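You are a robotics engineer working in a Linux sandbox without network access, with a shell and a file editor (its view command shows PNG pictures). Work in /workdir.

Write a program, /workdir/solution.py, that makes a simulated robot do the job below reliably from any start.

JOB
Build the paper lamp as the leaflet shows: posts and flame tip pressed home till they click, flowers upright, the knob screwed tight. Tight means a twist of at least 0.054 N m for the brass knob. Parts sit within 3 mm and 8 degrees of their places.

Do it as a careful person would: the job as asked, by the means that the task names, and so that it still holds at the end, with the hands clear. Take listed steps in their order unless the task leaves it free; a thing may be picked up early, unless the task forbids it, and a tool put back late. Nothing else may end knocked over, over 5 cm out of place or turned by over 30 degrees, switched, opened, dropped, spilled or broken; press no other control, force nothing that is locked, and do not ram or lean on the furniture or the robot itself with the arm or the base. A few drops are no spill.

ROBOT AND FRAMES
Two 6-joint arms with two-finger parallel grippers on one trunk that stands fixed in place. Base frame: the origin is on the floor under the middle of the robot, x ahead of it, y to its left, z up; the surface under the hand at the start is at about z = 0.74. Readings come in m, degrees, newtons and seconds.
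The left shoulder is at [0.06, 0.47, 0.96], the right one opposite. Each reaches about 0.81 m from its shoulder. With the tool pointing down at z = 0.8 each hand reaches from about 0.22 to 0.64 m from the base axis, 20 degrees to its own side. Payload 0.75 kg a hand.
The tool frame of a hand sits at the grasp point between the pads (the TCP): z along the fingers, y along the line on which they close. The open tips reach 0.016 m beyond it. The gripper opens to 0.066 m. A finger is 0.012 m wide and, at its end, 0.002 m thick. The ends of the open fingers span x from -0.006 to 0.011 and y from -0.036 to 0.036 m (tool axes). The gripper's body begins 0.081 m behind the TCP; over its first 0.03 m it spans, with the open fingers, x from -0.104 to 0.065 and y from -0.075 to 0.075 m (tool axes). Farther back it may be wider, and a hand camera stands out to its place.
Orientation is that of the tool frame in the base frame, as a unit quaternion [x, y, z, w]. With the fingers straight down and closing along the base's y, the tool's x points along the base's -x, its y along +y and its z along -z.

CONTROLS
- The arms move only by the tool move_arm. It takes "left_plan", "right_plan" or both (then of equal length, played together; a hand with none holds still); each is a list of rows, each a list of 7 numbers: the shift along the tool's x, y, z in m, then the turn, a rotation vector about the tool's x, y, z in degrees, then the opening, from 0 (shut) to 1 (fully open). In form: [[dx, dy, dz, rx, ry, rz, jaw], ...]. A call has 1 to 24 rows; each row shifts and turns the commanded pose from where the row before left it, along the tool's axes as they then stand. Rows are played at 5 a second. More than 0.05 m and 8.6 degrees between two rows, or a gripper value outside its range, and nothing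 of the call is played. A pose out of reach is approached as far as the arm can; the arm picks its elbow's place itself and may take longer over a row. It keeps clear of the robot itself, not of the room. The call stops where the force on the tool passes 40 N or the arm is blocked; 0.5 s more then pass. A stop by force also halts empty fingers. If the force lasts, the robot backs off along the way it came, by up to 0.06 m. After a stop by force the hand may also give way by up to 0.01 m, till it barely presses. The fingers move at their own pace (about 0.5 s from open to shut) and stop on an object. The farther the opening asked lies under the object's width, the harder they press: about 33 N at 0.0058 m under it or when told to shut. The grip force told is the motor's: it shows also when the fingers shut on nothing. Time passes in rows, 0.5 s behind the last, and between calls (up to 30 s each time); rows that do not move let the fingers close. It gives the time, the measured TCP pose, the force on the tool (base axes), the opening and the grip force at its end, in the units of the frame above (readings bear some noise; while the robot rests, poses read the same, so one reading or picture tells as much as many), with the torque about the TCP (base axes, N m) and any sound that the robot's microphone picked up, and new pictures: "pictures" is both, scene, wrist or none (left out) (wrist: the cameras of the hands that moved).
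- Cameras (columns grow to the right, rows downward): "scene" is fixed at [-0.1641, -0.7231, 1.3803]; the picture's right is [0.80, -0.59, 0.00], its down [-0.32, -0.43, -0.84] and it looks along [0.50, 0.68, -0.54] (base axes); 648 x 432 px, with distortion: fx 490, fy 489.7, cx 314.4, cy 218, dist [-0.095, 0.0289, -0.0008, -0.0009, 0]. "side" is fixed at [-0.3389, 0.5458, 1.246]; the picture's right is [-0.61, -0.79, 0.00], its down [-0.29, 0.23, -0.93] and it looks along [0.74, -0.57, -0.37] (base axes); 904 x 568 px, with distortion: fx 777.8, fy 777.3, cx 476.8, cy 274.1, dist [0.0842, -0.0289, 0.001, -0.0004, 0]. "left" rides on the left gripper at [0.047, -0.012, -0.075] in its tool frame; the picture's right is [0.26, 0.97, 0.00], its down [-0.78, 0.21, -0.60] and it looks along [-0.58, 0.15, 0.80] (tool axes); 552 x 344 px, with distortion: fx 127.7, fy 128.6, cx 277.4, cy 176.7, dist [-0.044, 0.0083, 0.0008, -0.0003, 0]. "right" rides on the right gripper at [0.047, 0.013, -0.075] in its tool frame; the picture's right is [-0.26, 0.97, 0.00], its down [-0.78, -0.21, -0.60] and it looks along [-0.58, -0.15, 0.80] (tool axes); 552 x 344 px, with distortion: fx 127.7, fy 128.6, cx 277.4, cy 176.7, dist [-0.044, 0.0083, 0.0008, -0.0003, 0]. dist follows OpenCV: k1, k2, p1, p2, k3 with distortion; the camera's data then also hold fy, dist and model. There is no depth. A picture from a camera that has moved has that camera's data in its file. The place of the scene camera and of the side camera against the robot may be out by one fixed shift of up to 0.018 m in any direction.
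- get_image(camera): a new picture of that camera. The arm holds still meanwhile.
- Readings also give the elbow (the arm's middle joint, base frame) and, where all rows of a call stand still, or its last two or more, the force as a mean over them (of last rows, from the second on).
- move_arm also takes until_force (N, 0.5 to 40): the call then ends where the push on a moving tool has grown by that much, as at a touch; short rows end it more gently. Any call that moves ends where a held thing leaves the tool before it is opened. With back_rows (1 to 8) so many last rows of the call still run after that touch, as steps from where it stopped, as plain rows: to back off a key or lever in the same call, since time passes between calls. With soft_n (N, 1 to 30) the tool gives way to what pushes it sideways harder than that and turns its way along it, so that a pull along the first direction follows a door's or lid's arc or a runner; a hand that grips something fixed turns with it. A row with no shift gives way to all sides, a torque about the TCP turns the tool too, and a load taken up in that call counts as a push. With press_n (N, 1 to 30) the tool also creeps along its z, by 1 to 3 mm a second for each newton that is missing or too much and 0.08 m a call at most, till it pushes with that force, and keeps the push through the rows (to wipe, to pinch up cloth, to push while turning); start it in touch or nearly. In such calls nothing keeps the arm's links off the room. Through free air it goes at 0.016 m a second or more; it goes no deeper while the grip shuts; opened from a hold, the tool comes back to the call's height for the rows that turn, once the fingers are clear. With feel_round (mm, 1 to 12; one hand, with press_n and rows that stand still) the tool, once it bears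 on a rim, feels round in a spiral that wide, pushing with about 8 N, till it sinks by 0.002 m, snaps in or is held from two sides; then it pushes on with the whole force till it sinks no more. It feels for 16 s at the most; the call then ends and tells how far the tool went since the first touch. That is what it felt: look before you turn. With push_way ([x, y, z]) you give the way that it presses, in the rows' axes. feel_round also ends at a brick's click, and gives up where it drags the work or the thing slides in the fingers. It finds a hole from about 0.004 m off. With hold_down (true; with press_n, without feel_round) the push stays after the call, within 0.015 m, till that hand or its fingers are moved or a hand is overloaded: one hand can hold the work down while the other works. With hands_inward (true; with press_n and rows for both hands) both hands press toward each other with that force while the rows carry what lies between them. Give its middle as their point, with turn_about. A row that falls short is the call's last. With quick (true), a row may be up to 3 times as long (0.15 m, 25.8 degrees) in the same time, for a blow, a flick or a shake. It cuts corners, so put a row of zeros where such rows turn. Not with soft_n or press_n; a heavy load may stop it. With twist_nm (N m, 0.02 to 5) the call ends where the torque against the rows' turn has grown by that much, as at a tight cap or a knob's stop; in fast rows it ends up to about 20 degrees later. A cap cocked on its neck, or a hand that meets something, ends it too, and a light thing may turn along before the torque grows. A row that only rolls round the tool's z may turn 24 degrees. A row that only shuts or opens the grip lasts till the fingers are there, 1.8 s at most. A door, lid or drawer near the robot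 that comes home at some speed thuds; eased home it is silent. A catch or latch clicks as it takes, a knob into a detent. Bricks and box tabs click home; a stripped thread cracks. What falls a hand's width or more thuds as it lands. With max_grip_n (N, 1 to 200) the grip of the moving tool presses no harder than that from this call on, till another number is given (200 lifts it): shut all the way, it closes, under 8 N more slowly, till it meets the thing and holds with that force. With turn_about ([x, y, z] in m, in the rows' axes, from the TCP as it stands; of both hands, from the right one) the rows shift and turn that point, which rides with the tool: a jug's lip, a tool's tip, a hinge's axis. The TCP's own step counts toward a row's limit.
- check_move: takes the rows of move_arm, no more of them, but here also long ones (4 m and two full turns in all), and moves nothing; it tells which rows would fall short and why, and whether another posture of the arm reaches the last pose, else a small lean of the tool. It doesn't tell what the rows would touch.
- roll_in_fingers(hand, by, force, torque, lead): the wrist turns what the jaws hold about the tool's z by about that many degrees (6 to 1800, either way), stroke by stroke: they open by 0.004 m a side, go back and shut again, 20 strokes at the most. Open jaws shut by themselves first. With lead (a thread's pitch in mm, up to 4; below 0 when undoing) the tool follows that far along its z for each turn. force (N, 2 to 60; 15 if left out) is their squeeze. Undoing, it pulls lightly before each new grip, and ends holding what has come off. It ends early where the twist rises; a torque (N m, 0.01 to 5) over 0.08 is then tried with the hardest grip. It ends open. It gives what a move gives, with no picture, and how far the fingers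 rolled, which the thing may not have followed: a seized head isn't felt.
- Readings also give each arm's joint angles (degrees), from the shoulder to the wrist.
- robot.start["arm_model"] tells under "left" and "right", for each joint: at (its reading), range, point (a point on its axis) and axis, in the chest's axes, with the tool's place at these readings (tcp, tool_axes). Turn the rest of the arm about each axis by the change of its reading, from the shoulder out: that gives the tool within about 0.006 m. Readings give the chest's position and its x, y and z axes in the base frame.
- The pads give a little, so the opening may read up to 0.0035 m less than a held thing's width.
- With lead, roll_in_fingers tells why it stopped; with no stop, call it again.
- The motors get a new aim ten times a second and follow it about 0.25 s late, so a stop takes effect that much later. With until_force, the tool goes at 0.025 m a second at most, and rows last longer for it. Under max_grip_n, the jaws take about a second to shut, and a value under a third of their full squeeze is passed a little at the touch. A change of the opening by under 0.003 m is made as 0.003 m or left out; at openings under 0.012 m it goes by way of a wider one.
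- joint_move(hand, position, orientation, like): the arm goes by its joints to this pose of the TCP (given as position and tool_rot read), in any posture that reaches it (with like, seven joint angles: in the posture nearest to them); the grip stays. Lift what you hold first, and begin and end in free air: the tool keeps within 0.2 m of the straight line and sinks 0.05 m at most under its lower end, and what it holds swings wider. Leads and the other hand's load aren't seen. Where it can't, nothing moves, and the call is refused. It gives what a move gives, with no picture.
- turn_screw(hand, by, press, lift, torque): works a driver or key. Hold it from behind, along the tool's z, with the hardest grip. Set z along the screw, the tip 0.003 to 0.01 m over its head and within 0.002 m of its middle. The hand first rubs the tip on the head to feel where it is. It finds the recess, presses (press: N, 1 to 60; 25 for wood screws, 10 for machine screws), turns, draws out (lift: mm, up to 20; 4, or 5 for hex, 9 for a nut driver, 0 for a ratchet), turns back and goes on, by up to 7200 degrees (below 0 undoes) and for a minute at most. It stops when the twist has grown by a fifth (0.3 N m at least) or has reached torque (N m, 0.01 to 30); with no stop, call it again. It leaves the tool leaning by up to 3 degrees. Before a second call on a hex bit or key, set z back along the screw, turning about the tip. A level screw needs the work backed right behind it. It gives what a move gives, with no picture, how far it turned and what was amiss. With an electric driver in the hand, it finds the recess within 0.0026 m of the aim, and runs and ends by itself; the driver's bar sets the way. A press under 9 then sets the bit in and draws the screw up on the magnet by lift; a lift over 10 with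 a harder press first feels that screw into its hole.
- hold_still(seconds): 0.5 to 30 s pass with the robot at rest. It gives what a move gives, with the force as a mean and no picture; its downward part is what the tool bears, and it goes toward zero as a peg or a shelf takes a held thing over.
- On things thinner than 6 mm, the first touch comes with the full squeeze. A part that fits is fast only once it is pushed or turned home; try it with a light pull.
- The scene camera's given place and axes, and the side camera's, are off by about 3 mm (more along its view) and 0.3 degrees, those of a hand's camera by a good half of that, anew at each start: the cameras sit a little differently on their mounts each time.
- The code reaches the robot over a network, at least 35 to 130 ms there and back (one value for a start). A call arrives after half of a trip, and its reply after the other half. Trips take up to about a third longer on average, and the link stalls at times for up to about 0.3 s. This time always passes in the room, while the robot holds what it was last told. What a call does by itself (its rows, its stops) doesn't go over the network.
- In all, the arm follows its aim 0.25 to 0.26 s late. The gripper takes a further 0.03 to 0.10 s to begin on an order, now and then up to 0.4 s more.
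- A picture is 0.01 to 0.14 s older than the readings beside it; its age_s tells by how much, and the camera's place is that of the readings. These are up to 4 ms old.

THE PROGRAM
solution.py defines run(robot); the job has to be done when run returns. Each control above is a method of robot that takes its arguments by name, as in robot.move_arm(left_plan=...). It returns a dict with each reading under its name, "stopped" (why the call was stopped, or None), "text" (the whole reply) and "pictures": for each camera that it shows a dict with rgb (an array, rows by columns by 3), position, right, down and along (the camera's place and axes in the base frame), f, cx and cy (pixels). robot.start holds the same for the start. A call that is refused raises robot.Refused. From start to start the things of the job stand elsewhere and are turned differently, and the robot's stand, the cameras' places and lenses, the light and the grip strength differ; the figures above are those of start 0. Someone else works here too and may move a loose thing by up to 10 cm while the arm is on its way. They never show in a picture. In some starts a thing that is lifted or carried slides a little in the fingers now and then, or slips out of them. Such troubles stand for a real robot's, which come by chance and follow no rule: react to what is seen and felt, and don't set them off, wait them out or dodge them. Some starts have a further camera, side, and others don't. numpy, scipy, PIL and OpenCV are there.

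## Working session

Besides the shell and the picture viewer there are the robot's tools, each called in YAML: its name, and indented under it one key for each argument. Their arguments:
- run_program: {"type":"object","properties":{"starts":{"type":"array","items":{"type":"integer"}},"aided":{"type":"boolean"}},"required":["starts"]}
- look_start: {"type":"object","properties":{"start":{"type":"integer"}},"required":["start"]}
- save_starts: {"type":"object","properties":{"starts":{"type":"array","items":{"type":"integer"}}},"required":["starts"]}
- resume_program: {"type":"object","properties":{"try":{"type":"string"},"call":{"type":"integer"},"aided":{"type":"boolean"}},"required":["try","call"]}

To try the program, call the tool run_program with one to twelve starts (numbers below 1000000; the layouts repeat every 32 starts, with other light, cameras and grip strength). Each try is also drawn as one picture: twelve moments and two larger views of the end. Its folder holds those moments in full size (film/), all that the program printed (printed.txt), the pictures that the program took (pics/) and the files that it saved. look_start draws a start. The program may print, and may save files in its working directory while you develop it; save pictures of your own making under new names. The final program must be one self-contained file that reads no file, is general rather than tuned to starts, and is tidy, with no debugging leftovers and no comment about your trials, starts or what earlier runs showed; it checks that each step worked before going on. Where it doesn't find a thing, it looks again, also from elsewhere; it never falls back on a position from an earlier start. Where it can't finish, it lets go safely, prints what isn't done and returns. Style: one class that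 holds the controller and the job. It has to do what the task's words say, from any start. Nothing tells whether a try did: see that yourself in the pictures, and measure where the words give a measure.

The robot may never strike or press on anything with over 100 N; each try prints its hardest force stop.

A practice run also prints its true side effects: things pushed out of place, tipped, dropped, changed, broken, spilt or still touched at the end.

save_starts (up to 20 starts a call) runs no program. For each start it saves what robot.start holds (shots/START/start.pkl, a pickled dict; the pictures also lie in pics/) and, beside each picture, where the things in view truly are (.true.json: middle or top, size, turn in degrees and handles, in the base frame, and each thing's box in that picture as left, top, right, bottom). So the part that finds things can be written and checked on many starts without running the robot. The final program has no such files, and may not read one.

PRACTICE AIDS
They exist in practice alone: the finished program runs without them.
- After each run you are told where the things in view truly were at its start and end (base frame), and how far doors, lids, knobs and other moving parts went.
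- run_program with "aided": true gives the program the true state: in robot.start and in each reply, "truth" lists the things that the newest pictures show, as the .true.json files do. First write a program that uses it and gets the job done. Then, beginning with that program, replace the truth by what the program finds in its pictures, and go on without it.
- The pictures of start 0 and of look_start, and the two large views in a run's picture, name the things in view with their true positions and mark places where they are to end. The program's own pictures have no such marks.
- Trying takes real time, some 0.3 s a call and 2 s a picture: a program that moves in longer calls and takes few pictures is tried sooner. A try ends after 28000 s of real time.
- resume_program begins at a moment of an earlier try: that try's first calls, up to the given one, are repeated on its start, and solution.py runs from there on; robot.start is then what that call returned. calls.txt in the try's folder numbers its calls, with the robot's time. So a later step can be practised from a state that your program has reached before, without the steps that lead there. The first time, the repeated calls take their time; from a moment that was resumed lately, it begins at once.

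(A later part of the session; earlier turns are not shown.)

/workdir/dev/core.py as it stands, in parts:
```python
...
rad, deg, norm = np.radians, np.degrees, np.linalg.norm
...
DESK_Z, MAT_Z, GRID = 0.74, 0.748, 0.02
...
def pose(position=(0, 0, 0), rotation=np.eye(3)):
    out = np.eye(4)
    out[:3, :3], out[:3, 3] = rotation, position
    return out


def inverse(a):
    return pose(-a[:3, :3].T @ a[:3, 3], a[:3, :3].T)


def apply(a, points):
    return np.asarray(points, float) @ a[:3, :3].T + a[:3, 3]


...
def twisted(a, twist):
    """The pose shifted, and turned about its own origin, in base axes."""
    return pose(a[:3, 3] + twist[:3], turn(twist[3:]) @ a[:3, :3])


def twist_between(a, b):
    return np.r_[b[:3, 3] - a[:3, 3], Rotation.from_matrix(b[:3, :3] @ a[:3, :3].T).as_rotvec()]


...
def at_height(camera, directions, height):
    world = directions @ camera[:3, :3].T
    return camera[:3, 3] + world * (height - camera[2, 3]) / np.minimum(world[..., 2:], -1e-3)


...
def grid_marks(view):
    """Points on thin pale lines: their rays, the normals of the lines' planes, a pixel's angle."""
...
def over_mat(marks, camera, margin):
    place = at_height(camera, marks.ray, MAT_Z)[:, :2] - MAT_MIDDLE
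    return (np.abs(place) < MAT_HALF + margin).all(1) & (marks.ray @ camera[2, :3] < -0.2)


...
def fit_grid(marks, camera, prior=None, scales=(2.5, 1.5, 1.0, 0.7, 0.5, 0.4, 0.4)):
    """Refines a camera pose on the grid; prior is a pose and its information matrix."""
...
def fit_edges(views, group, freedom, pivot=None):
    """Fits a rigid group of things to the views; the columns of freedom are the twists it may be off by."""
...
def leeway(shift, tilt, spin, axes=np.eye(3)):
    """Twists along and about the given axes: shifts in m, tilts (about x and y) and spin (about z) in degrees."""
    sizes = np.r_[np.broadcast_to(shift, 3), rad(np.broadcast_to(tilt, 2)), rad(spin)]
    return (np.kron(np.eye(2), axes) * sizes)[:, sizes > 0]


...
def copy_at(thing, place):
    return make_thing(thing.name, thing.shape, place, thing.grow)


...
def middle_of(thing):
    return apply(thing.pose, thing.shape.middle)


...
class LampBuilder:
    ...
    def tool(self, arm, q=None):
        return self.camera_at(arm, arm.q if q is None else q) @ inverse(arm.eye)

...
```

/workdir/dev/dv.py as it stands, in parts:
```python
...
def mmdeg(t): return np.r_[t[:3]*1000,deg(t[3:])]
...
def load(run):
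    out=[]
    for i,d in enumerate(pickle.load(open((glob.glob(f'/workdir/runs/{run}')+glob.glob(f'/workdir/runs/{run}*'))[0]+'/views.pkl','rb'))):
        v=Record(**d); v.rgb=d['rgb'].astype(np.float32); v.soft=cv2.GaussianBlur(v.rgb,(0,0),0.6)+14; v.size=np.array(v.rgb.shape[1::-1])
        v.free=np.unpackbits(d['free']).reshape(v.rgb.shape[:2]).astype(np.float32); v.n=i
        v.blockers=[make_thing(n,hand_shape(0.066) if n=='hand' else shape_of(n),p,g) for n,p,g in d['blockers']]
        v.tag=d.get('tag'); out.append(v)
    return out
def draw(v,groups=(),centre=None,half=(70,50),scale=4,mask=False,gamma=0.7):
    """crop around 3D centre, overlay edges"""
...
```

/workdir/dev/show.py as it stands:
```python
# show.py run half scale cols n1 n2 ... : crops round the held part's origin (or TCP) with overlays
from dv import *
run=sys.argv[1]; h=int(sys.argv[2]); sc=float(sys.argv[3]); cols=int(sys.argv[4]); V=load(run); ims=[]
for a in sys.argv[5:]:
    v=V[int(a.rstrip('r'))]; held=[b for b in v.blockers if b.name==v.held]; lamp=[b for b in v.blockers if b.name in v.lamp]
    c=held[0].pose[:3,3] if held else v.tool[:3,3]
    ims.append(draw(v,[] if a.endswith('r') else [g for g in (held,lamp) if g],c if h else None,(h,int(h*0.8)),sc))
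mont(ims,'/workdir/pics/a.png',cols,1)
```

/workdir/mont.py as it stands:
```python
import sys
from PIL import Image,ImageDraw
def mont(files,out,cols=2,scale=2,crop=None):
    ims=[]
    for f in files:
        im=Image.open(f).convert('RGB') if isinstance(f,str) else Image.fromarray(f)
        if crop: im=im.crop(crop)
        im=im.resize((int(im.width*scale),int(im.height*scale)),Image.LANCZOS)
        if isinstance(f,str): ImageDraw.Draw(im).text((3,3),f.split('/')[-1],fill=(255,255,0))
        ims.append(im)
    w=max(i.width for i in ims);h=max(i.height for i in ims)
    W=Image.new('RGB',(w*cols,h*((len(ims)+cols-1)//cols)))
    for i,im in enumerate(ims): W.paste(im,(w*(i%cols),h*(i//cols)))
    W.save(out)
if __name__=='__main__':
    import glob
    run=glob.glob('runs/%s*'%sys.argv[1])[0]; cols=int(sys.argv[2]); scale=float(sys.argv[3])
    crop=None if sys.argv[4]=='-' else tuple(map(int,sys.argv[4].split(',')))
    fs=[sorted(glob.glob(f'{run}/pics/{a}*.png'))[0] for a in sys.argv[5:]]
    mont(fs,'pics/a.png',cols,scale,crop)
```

```bash
cd /workdir && grep "look\|grip \|watcher\|take \|lamp " runs/029_start17/log.txt | sed -n '/#605\]/,/#651\]/p' | cut -c9-120 | sed 's/  */ /g'; echo; grep "look\|grip\|watcher\|take \|lamp " runs/029_start0/log.txt | sed -n '/#464\]/,/#524\]/p' | cut -c9-120 | sed 's/  */ /g'
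```

```text
#464] look 95 left sure [-0.69 -0.36 -0.06 0.13 -0.18 0.00]
#464] take pane 3 0.87 291 [ 0.70 2.73 0.07]
#467] gripped 0.0026 33.4 [ 1.13 -1.48 0.17]
#469] look 96 left sure [ 0.07 0.31 -0.14 0.14 -0.02 0.06]
#469] grip 0.62 0.7 [-0.49 -0.78 -0.14]
#472] look 97 left sure [ 0.24 0.51 -0.47 0.06 -0.03 0.09]
#472] grip 0.7 0.9 [ 0.20 0.68 0.06]
#476] look 98 right sure [ 0.39 0.30 -0.18 0.17 0.03 0.13]
#476] take pane 3 0.52 320 [ 1.18 0.13 -0.00]
#480] gripped 0.0026 33.0 [-0.96 1.10 0.23]
#486] look 99 right sure [-0.13 -0.16 -0.13 0.03 0.08 0.11]
#486] grip 0.57 0.54 [-0.26 -1.67 0.00]
#489] look 100 right sure [-0.19 0.66 0.37 0.07 -0.10 0.07]
#489] lamp 0.81 2286 [ -3.01 -3.60 748.23] 2.84 [ 0.11 0.11 0.62 0.54 0.55 0.14]
#489] grip 0.64 0.73 [-0.02 -1.00 -0.01]
#492] look 101 left sure [ 0.44 0.72 -0.36 -0.05 -0.10 0.14]
#497] look 102 right sure [-0.27 0.15 0.04 -0.06 -0.07 0.15]
#497] lamp 0.82 1790 [ -2.98 -3.27 748.18] 2.54 [ 0.13 0.11 0.65 0.54 0.54 0.15]
#498] look 103 left sure [ 0.12 0.46 0.26 -0.17 -0.06 -0.05]
#498] watcher 0.66 883 [ 1.31 -0.77 -0.65]
#498] grip 0.67 0.78 [ 2.56 -1.34 0.82]
#523] look 104 right sure [-0.10 0.13 0.01 0.01 -0.00 0.01]
#523] lamp 0.84 1964 [ -2.78 -3.04 748.18] 2.5 [ 0.12 0.11 0.65 0.55 0.53 0.15]
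#524] look 105 left sure [ 0.11 0.33 0.15 -0.16 -0.04 -0.04]
```

```bash
cd /workdir && grep "look\|grip\|watcher\|take \|lamp " runs/029_start17/log.txt | sed -n '/#601\]/,/#650\]/p' | cut -c9-120 | sed 's/  */ /g' | head -32; cd dev; python3 show.py 029_start0 0 1.15 2 100 102 103 104
```

```text
#601] look 121 right sure [ 0.02 -0.11 0.24 0.04 0.03 -0.04]
#601] lamp 0.85 3611 [-84.04 31.31 748.47] 10.53 [ 0.04 0.06 0.26 0.31 0.22 0.06]
#607] look 122 left sure [ 0.04 -0.23 0.87 -0.09 -0.18 0.03]
#607] take pane 4 0.84 373 [ 0.23 0.08 -0.00]
#610] gripped 0.0026 22.8 [ 1.31 -0.54 0.08]
#612] look 123 left sure [ 0.23 -0.26 0.13 -0.09 -0.05 0.09]
#612] grip 0.78 0.78 [-0.24 -0.67 -0.02]
#615] look 124 left sure [-0.39 0.03 0.07 -0.02 0.17 0.08]
#615] lamp 0.81 2682 [-83.78 31.31 748.32] 10.9 [ 0.12 0.09 0.67 0.40 0.58 0.11]
#615] grip 0.7 0.79 [-0.21 -0.64 -0.10]
#618] look 125 right sure [ 0.07 -0.41 -0.00 -0.07 -0.02 0.08]
#623] look 126 left sure [-0.14 -0.21 -0.12 -0.05 0.11 -0.02]
#623] lamp 0.79 2558 [-83.59 31.19 748.25] 11.01 [ 0.12 0.09 0.65 0.39 0.57 0.11]
#624] look 127 right sure [-0.09 -0.04 0.15 0.02 -0.01 -0.03]
#624] watcher 0.8 2300 [-0.61 0.31 -0.38]
#624] grip 0.59 0.82 SLID [-11.09 -1.57 -4.70]
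#649] look 128 left sure [ 0.06 -0.54 -0.08 -0.15 0.13 -0.02]
#649] lamp 0.76 2095 [-83.49 29.98 748.25] 10.9 [ 0.13 0.10 0.60 0.42 0.58 0.12]
#650] look 129 right sure [-0.02 -0.19 0.19 -0.01 0.02 0.05]
```

View /workdir/pics/a.png

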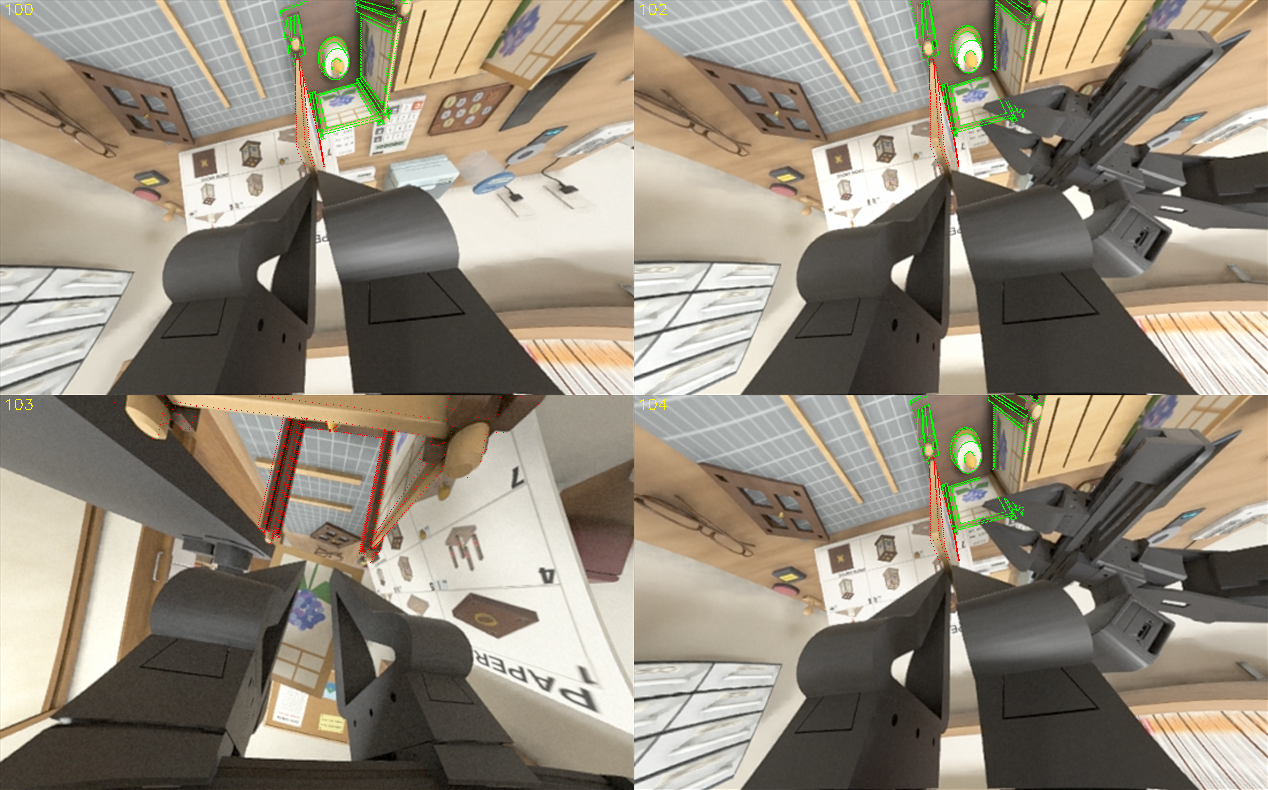

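```bash
cd /workdir/dev; cat > shp.py <<'E'
# shp.py run  holder:watcher ... : pane overlay (red = before, green = wide refit)
from dv import *
V=load(sys.argv[1]); ims=[]
for a in sys.argv[2:]:
    vs=[V[int(k)] for k in a.split(':')]; h=vs[0]; name=h.held
    th=[b for b in h.blockers if b.name==name][0]; tool=h.tool; pads=apply(tool,(0.004,0,0.011))
    lamp=[b for b in vs[-1].blockers if b.name in h.lamp]
    if len(vs)>1:
        f=fit_edges([vs[1]],lamp,leeway(0.001,0.2,0.2),th.pose[:3,3]); vs[1].pose=inverse(f.motion)@vs[1].pose
    f0=fit_edges(vs,[th],leeway(0.0003,0.2,0.2),pads)
    f=fit_edges(vs,[th],leeway((0.003,0.0005,0.003),(1,4),1,tool[:3,:3]),pads)
    print(a,name,round(f0.quality,2),round(f.quality,2),f.count,mmdeg(twist_between(np.eye(4),inverse(th.pose)@f.pose)),f.amount*[3,.5,3,1,4,1],f.sigma*[3,.5,3,1,4,1])
    for v in vs:
        ims.append(draw(v,[[th],[copy_at(th,f.pose)]],apply(th.pose,Z*0.02),(100,80),3.2))
mont(ims,'/workdir/pics/a.png',2,1)
E
python3 shp.py 029_start17 126:127 128:129
```

```text
126:127 pane 4 0.46 0.83 568 [-10.87  -0.97  -4.61  -0.52   5.43  -0.18] [ 0.58  0.17  3.96  0.56  5.43 -0.02] [ 0.16  0.14  0.12  0.13  0.13  0.21]
128:129 pane 4 0.45 0.51 425 [-22.01   2.03  -2.06   0.77   8.80   1.01] [ 2.60  0.19  0.12 -1.12  8.81 -0.44] [ 0.38  0.15  0.24  0.13  0.35  0.16]
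```

View /workdir/pics/a.png

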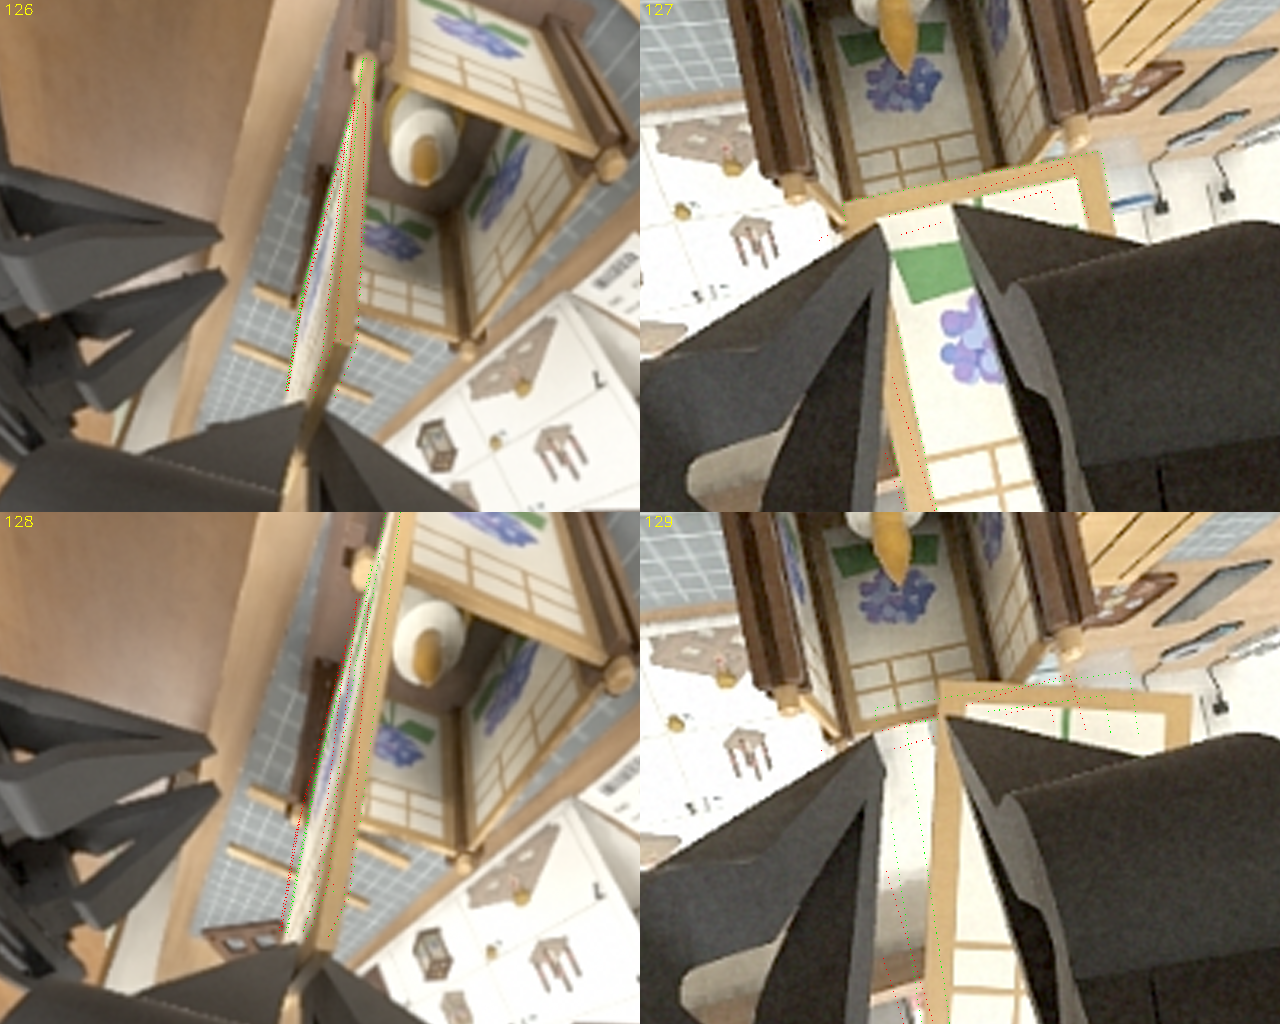

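```bash
cd /workdir; grep "look" runs/029_start0/log.txt | grep "#31[0-9]\]\|#32[0-1]\]"; cd dev; cat > t_sit.py <<'E'
from dv import *
V=load('029_start0'); vs=[V[int(a)] for a in sys.argv[1:]]
th=[b for b in vs[0].blockers if b.name=='pane 1'][0]
f0=fit_edges(vs,[th],leeway(0.0007,0.5,0.5),middle_of(th)); f=fit_edges(vs,[th],leeway((0.001,0.001,0.004),2,2),middle_of(th))
for g in (f0,f): print(g.quality,g.count,mmdeg(twist_between(th.pose,g.pose)))
mont([draw(v,[[copy_at(th,f0.pose)],[copy_at(th,f.pose)]],apply(th.pose,Z*0.09),(100,80),3.2) for v in vs],'/workdir/pics/a.png',2,1)
E
python3 t_sit.py $(grep "look" ../runs/029_start0/log.txt | grep "#31[5-9]\]\|#32[0-1]\]" | awk '{for(i=1;i<NF;i++) if($i=="look") print $(i+1)}')
```

```text
[ 387.9 #318]    look 63 left sure [-0.46 -0.04  0.04  0.10 -0.05 -0.09]
[ 392.6 #321]    look 64 left sure [-0.18 -9.04  0.37 -1.74  0.01  0.74]
0.6251214442668431 450 [ 1.97  0.22 -0.77  0.33 -0.51  0.15]
0.7102083597630607 530 [-2.05  2.04  9.29  1.70  1.01 -0.12]
```

View /workdir/pics/a.png

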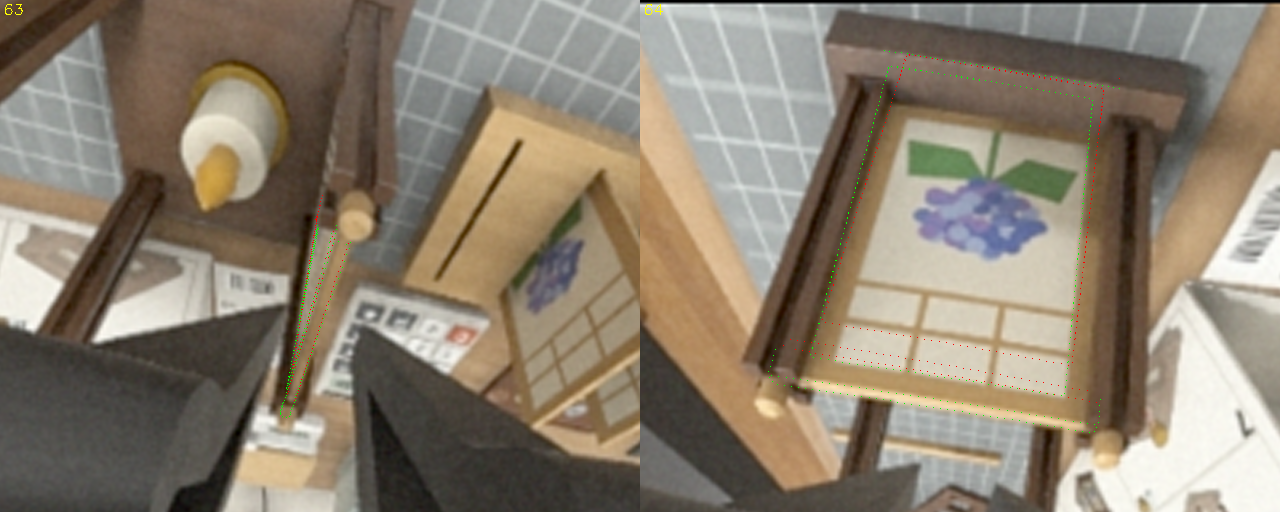

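```bash
cd /workdir; cat runs/029_*/log.txt | grep " look " | tr -d '[]' | awk '{n=NF; m=0; for(i=n-5;i<=n-3;i++) m+=$i*$i; if ($0~/UNSURE/ || (sqrt(m)>3 && $4>11)) print}' | cut -c1-110; cat runs/029_*/log.txt | grep -c " look "; cd dev; cat > t_grid.py <<'E'
from dv import *
V=load('029_start0'); v=V[64]
good=twisted(v.pose,-np.r_[np.array([-0.18,-9.04,0.37])*1e-3,rad([-1.74,0.01,0.74])])
m=grid_marks(v); W=np.diag(1/np.r_[[.001]*3,rad([.25]*3)]**2); ims=[]
for P in (good,v.pose):
    f=fit_grid(m,P,(P,W)); print(f.hits,f.share,mmdeg(twist_between(P,f.pose)))
    v.pose=f.pose; ims.append(draw(v,[at_height(f.pose,m.ray,MAT_Z)[over_mat(m,f.pose,0)],f.points],None,None,2.3))
mont(ims,'/workdir/pics/a.png',1,1)
E
python3 t_grid.py
```

```text
 392.6 #321    look 64 left sure -0.18 -9.04  0.37 -1.74  0.01  0.74
 549.4 #457    look 93 left UNSURE -0.03  0.37  0.46 -0.13 -0.00 -0.02
 554.2 #460    look 94 left UNSURE -0.06  0.04 -0.25  0.10 -0.10 -0.03
 364.9 #312    look 59 left UNSURE -0.10  0.00 -0.29 -0.15  0.02 -0.03
 581.9 #494    look 93 left sure -1.79 -0.35 -3.30  0.41  0.67 -1.13
 606.3 #513    look 97 left UNSURE  0.30 -0.40  0.01 -0.11 -0.09  0.06
 610.6 #519    look 99 left UNSURE  0.17 -0.19 -0.07 -0.07 -0.02  0.03
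 614.4 #523    look 101 left UNSURE  0.15 -0.27 -0.08 -0.07 -0.02  0.03
 618.8 #528    look 103 left UNSURE  0.16 -0.28 -0.16 -0.07 -0.02  0.03
 640.1 #545    look 105 right UNSURE  0.25 -0.09  0.31 -0.11 -0.03 -0.17
 760.3 #647    look 129 right UNSURE  0.32  0.05  0.27 -0.03 -0.08  0.07
 869.2 #761    look 152 left UNSURE -0.00 -0.17  0.04 -0.06  0.09 -0.01
 406.2 #331    look 67 left sure  3.64  0.41  0.32  0.14 -1.24  1.11
 425.2 #348    look 71 left UNSURE  0.09 -0.07 -0.06 -0.08  0.01  0.09
 456.3 #381    look 83 left sure  5.06 -0.93 -0.28 -0.13 -1.46  1.09
 463.0 #389    look 85 left sure -6.71 -0.99  1.65 -1.01  2.21 -1.90
 475.1 #401    look 89 left sure  2.14  1.43 -2.30  0.97 -0.96  1.01
 481.9 #409    look 91 left UNSURE -0.04 -0.01 -0.92 -0.08  0.06  0.04
 492.3 #421    look 95 left sure  0.46 -2.46  1.97 -1.24 -0.03  0.33
 516.7 #446    look 103 left sure  4.43 -2.52  1.44 -1.16 -1.19  1.58
 752.2 #619    look 128 right UNSURE  0.03 -0.23  0.30 -0.13  0.04  0.01
 878.2 #705    look 141 right UNSURE  0.25 -0.07  0.19  0.01  0.02 -0.08
 939.6 #743    look 144 right UNSURE  0.18 -0.18  0.40 -0.00 -0.02 -0.07
 960.2 #755    look 145 right UNSURE -0.06 -0.12  0.27 -0.02 -0.07  0.05
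 980.2 #767    look 146 right UNSURE  0.05 -0.07  0.32  0.01 -0.01 -0.04
1001.4 #780    look 147 right UNSURE -0.04  0.19  0.14 -0.04 -0.12  0.02
1046.3 #810    look 149 right UNSURE -0.00  0.13 -0.12 -0.05 -0.06  0.02
930
360 0.576 [ 0.04 -0.25  0.21 -0.14 -0.03  0.02]
324 0.5294117647058824 [ 0.18 -0.45 -0.24 -0.05 -0.11  0.03]
```

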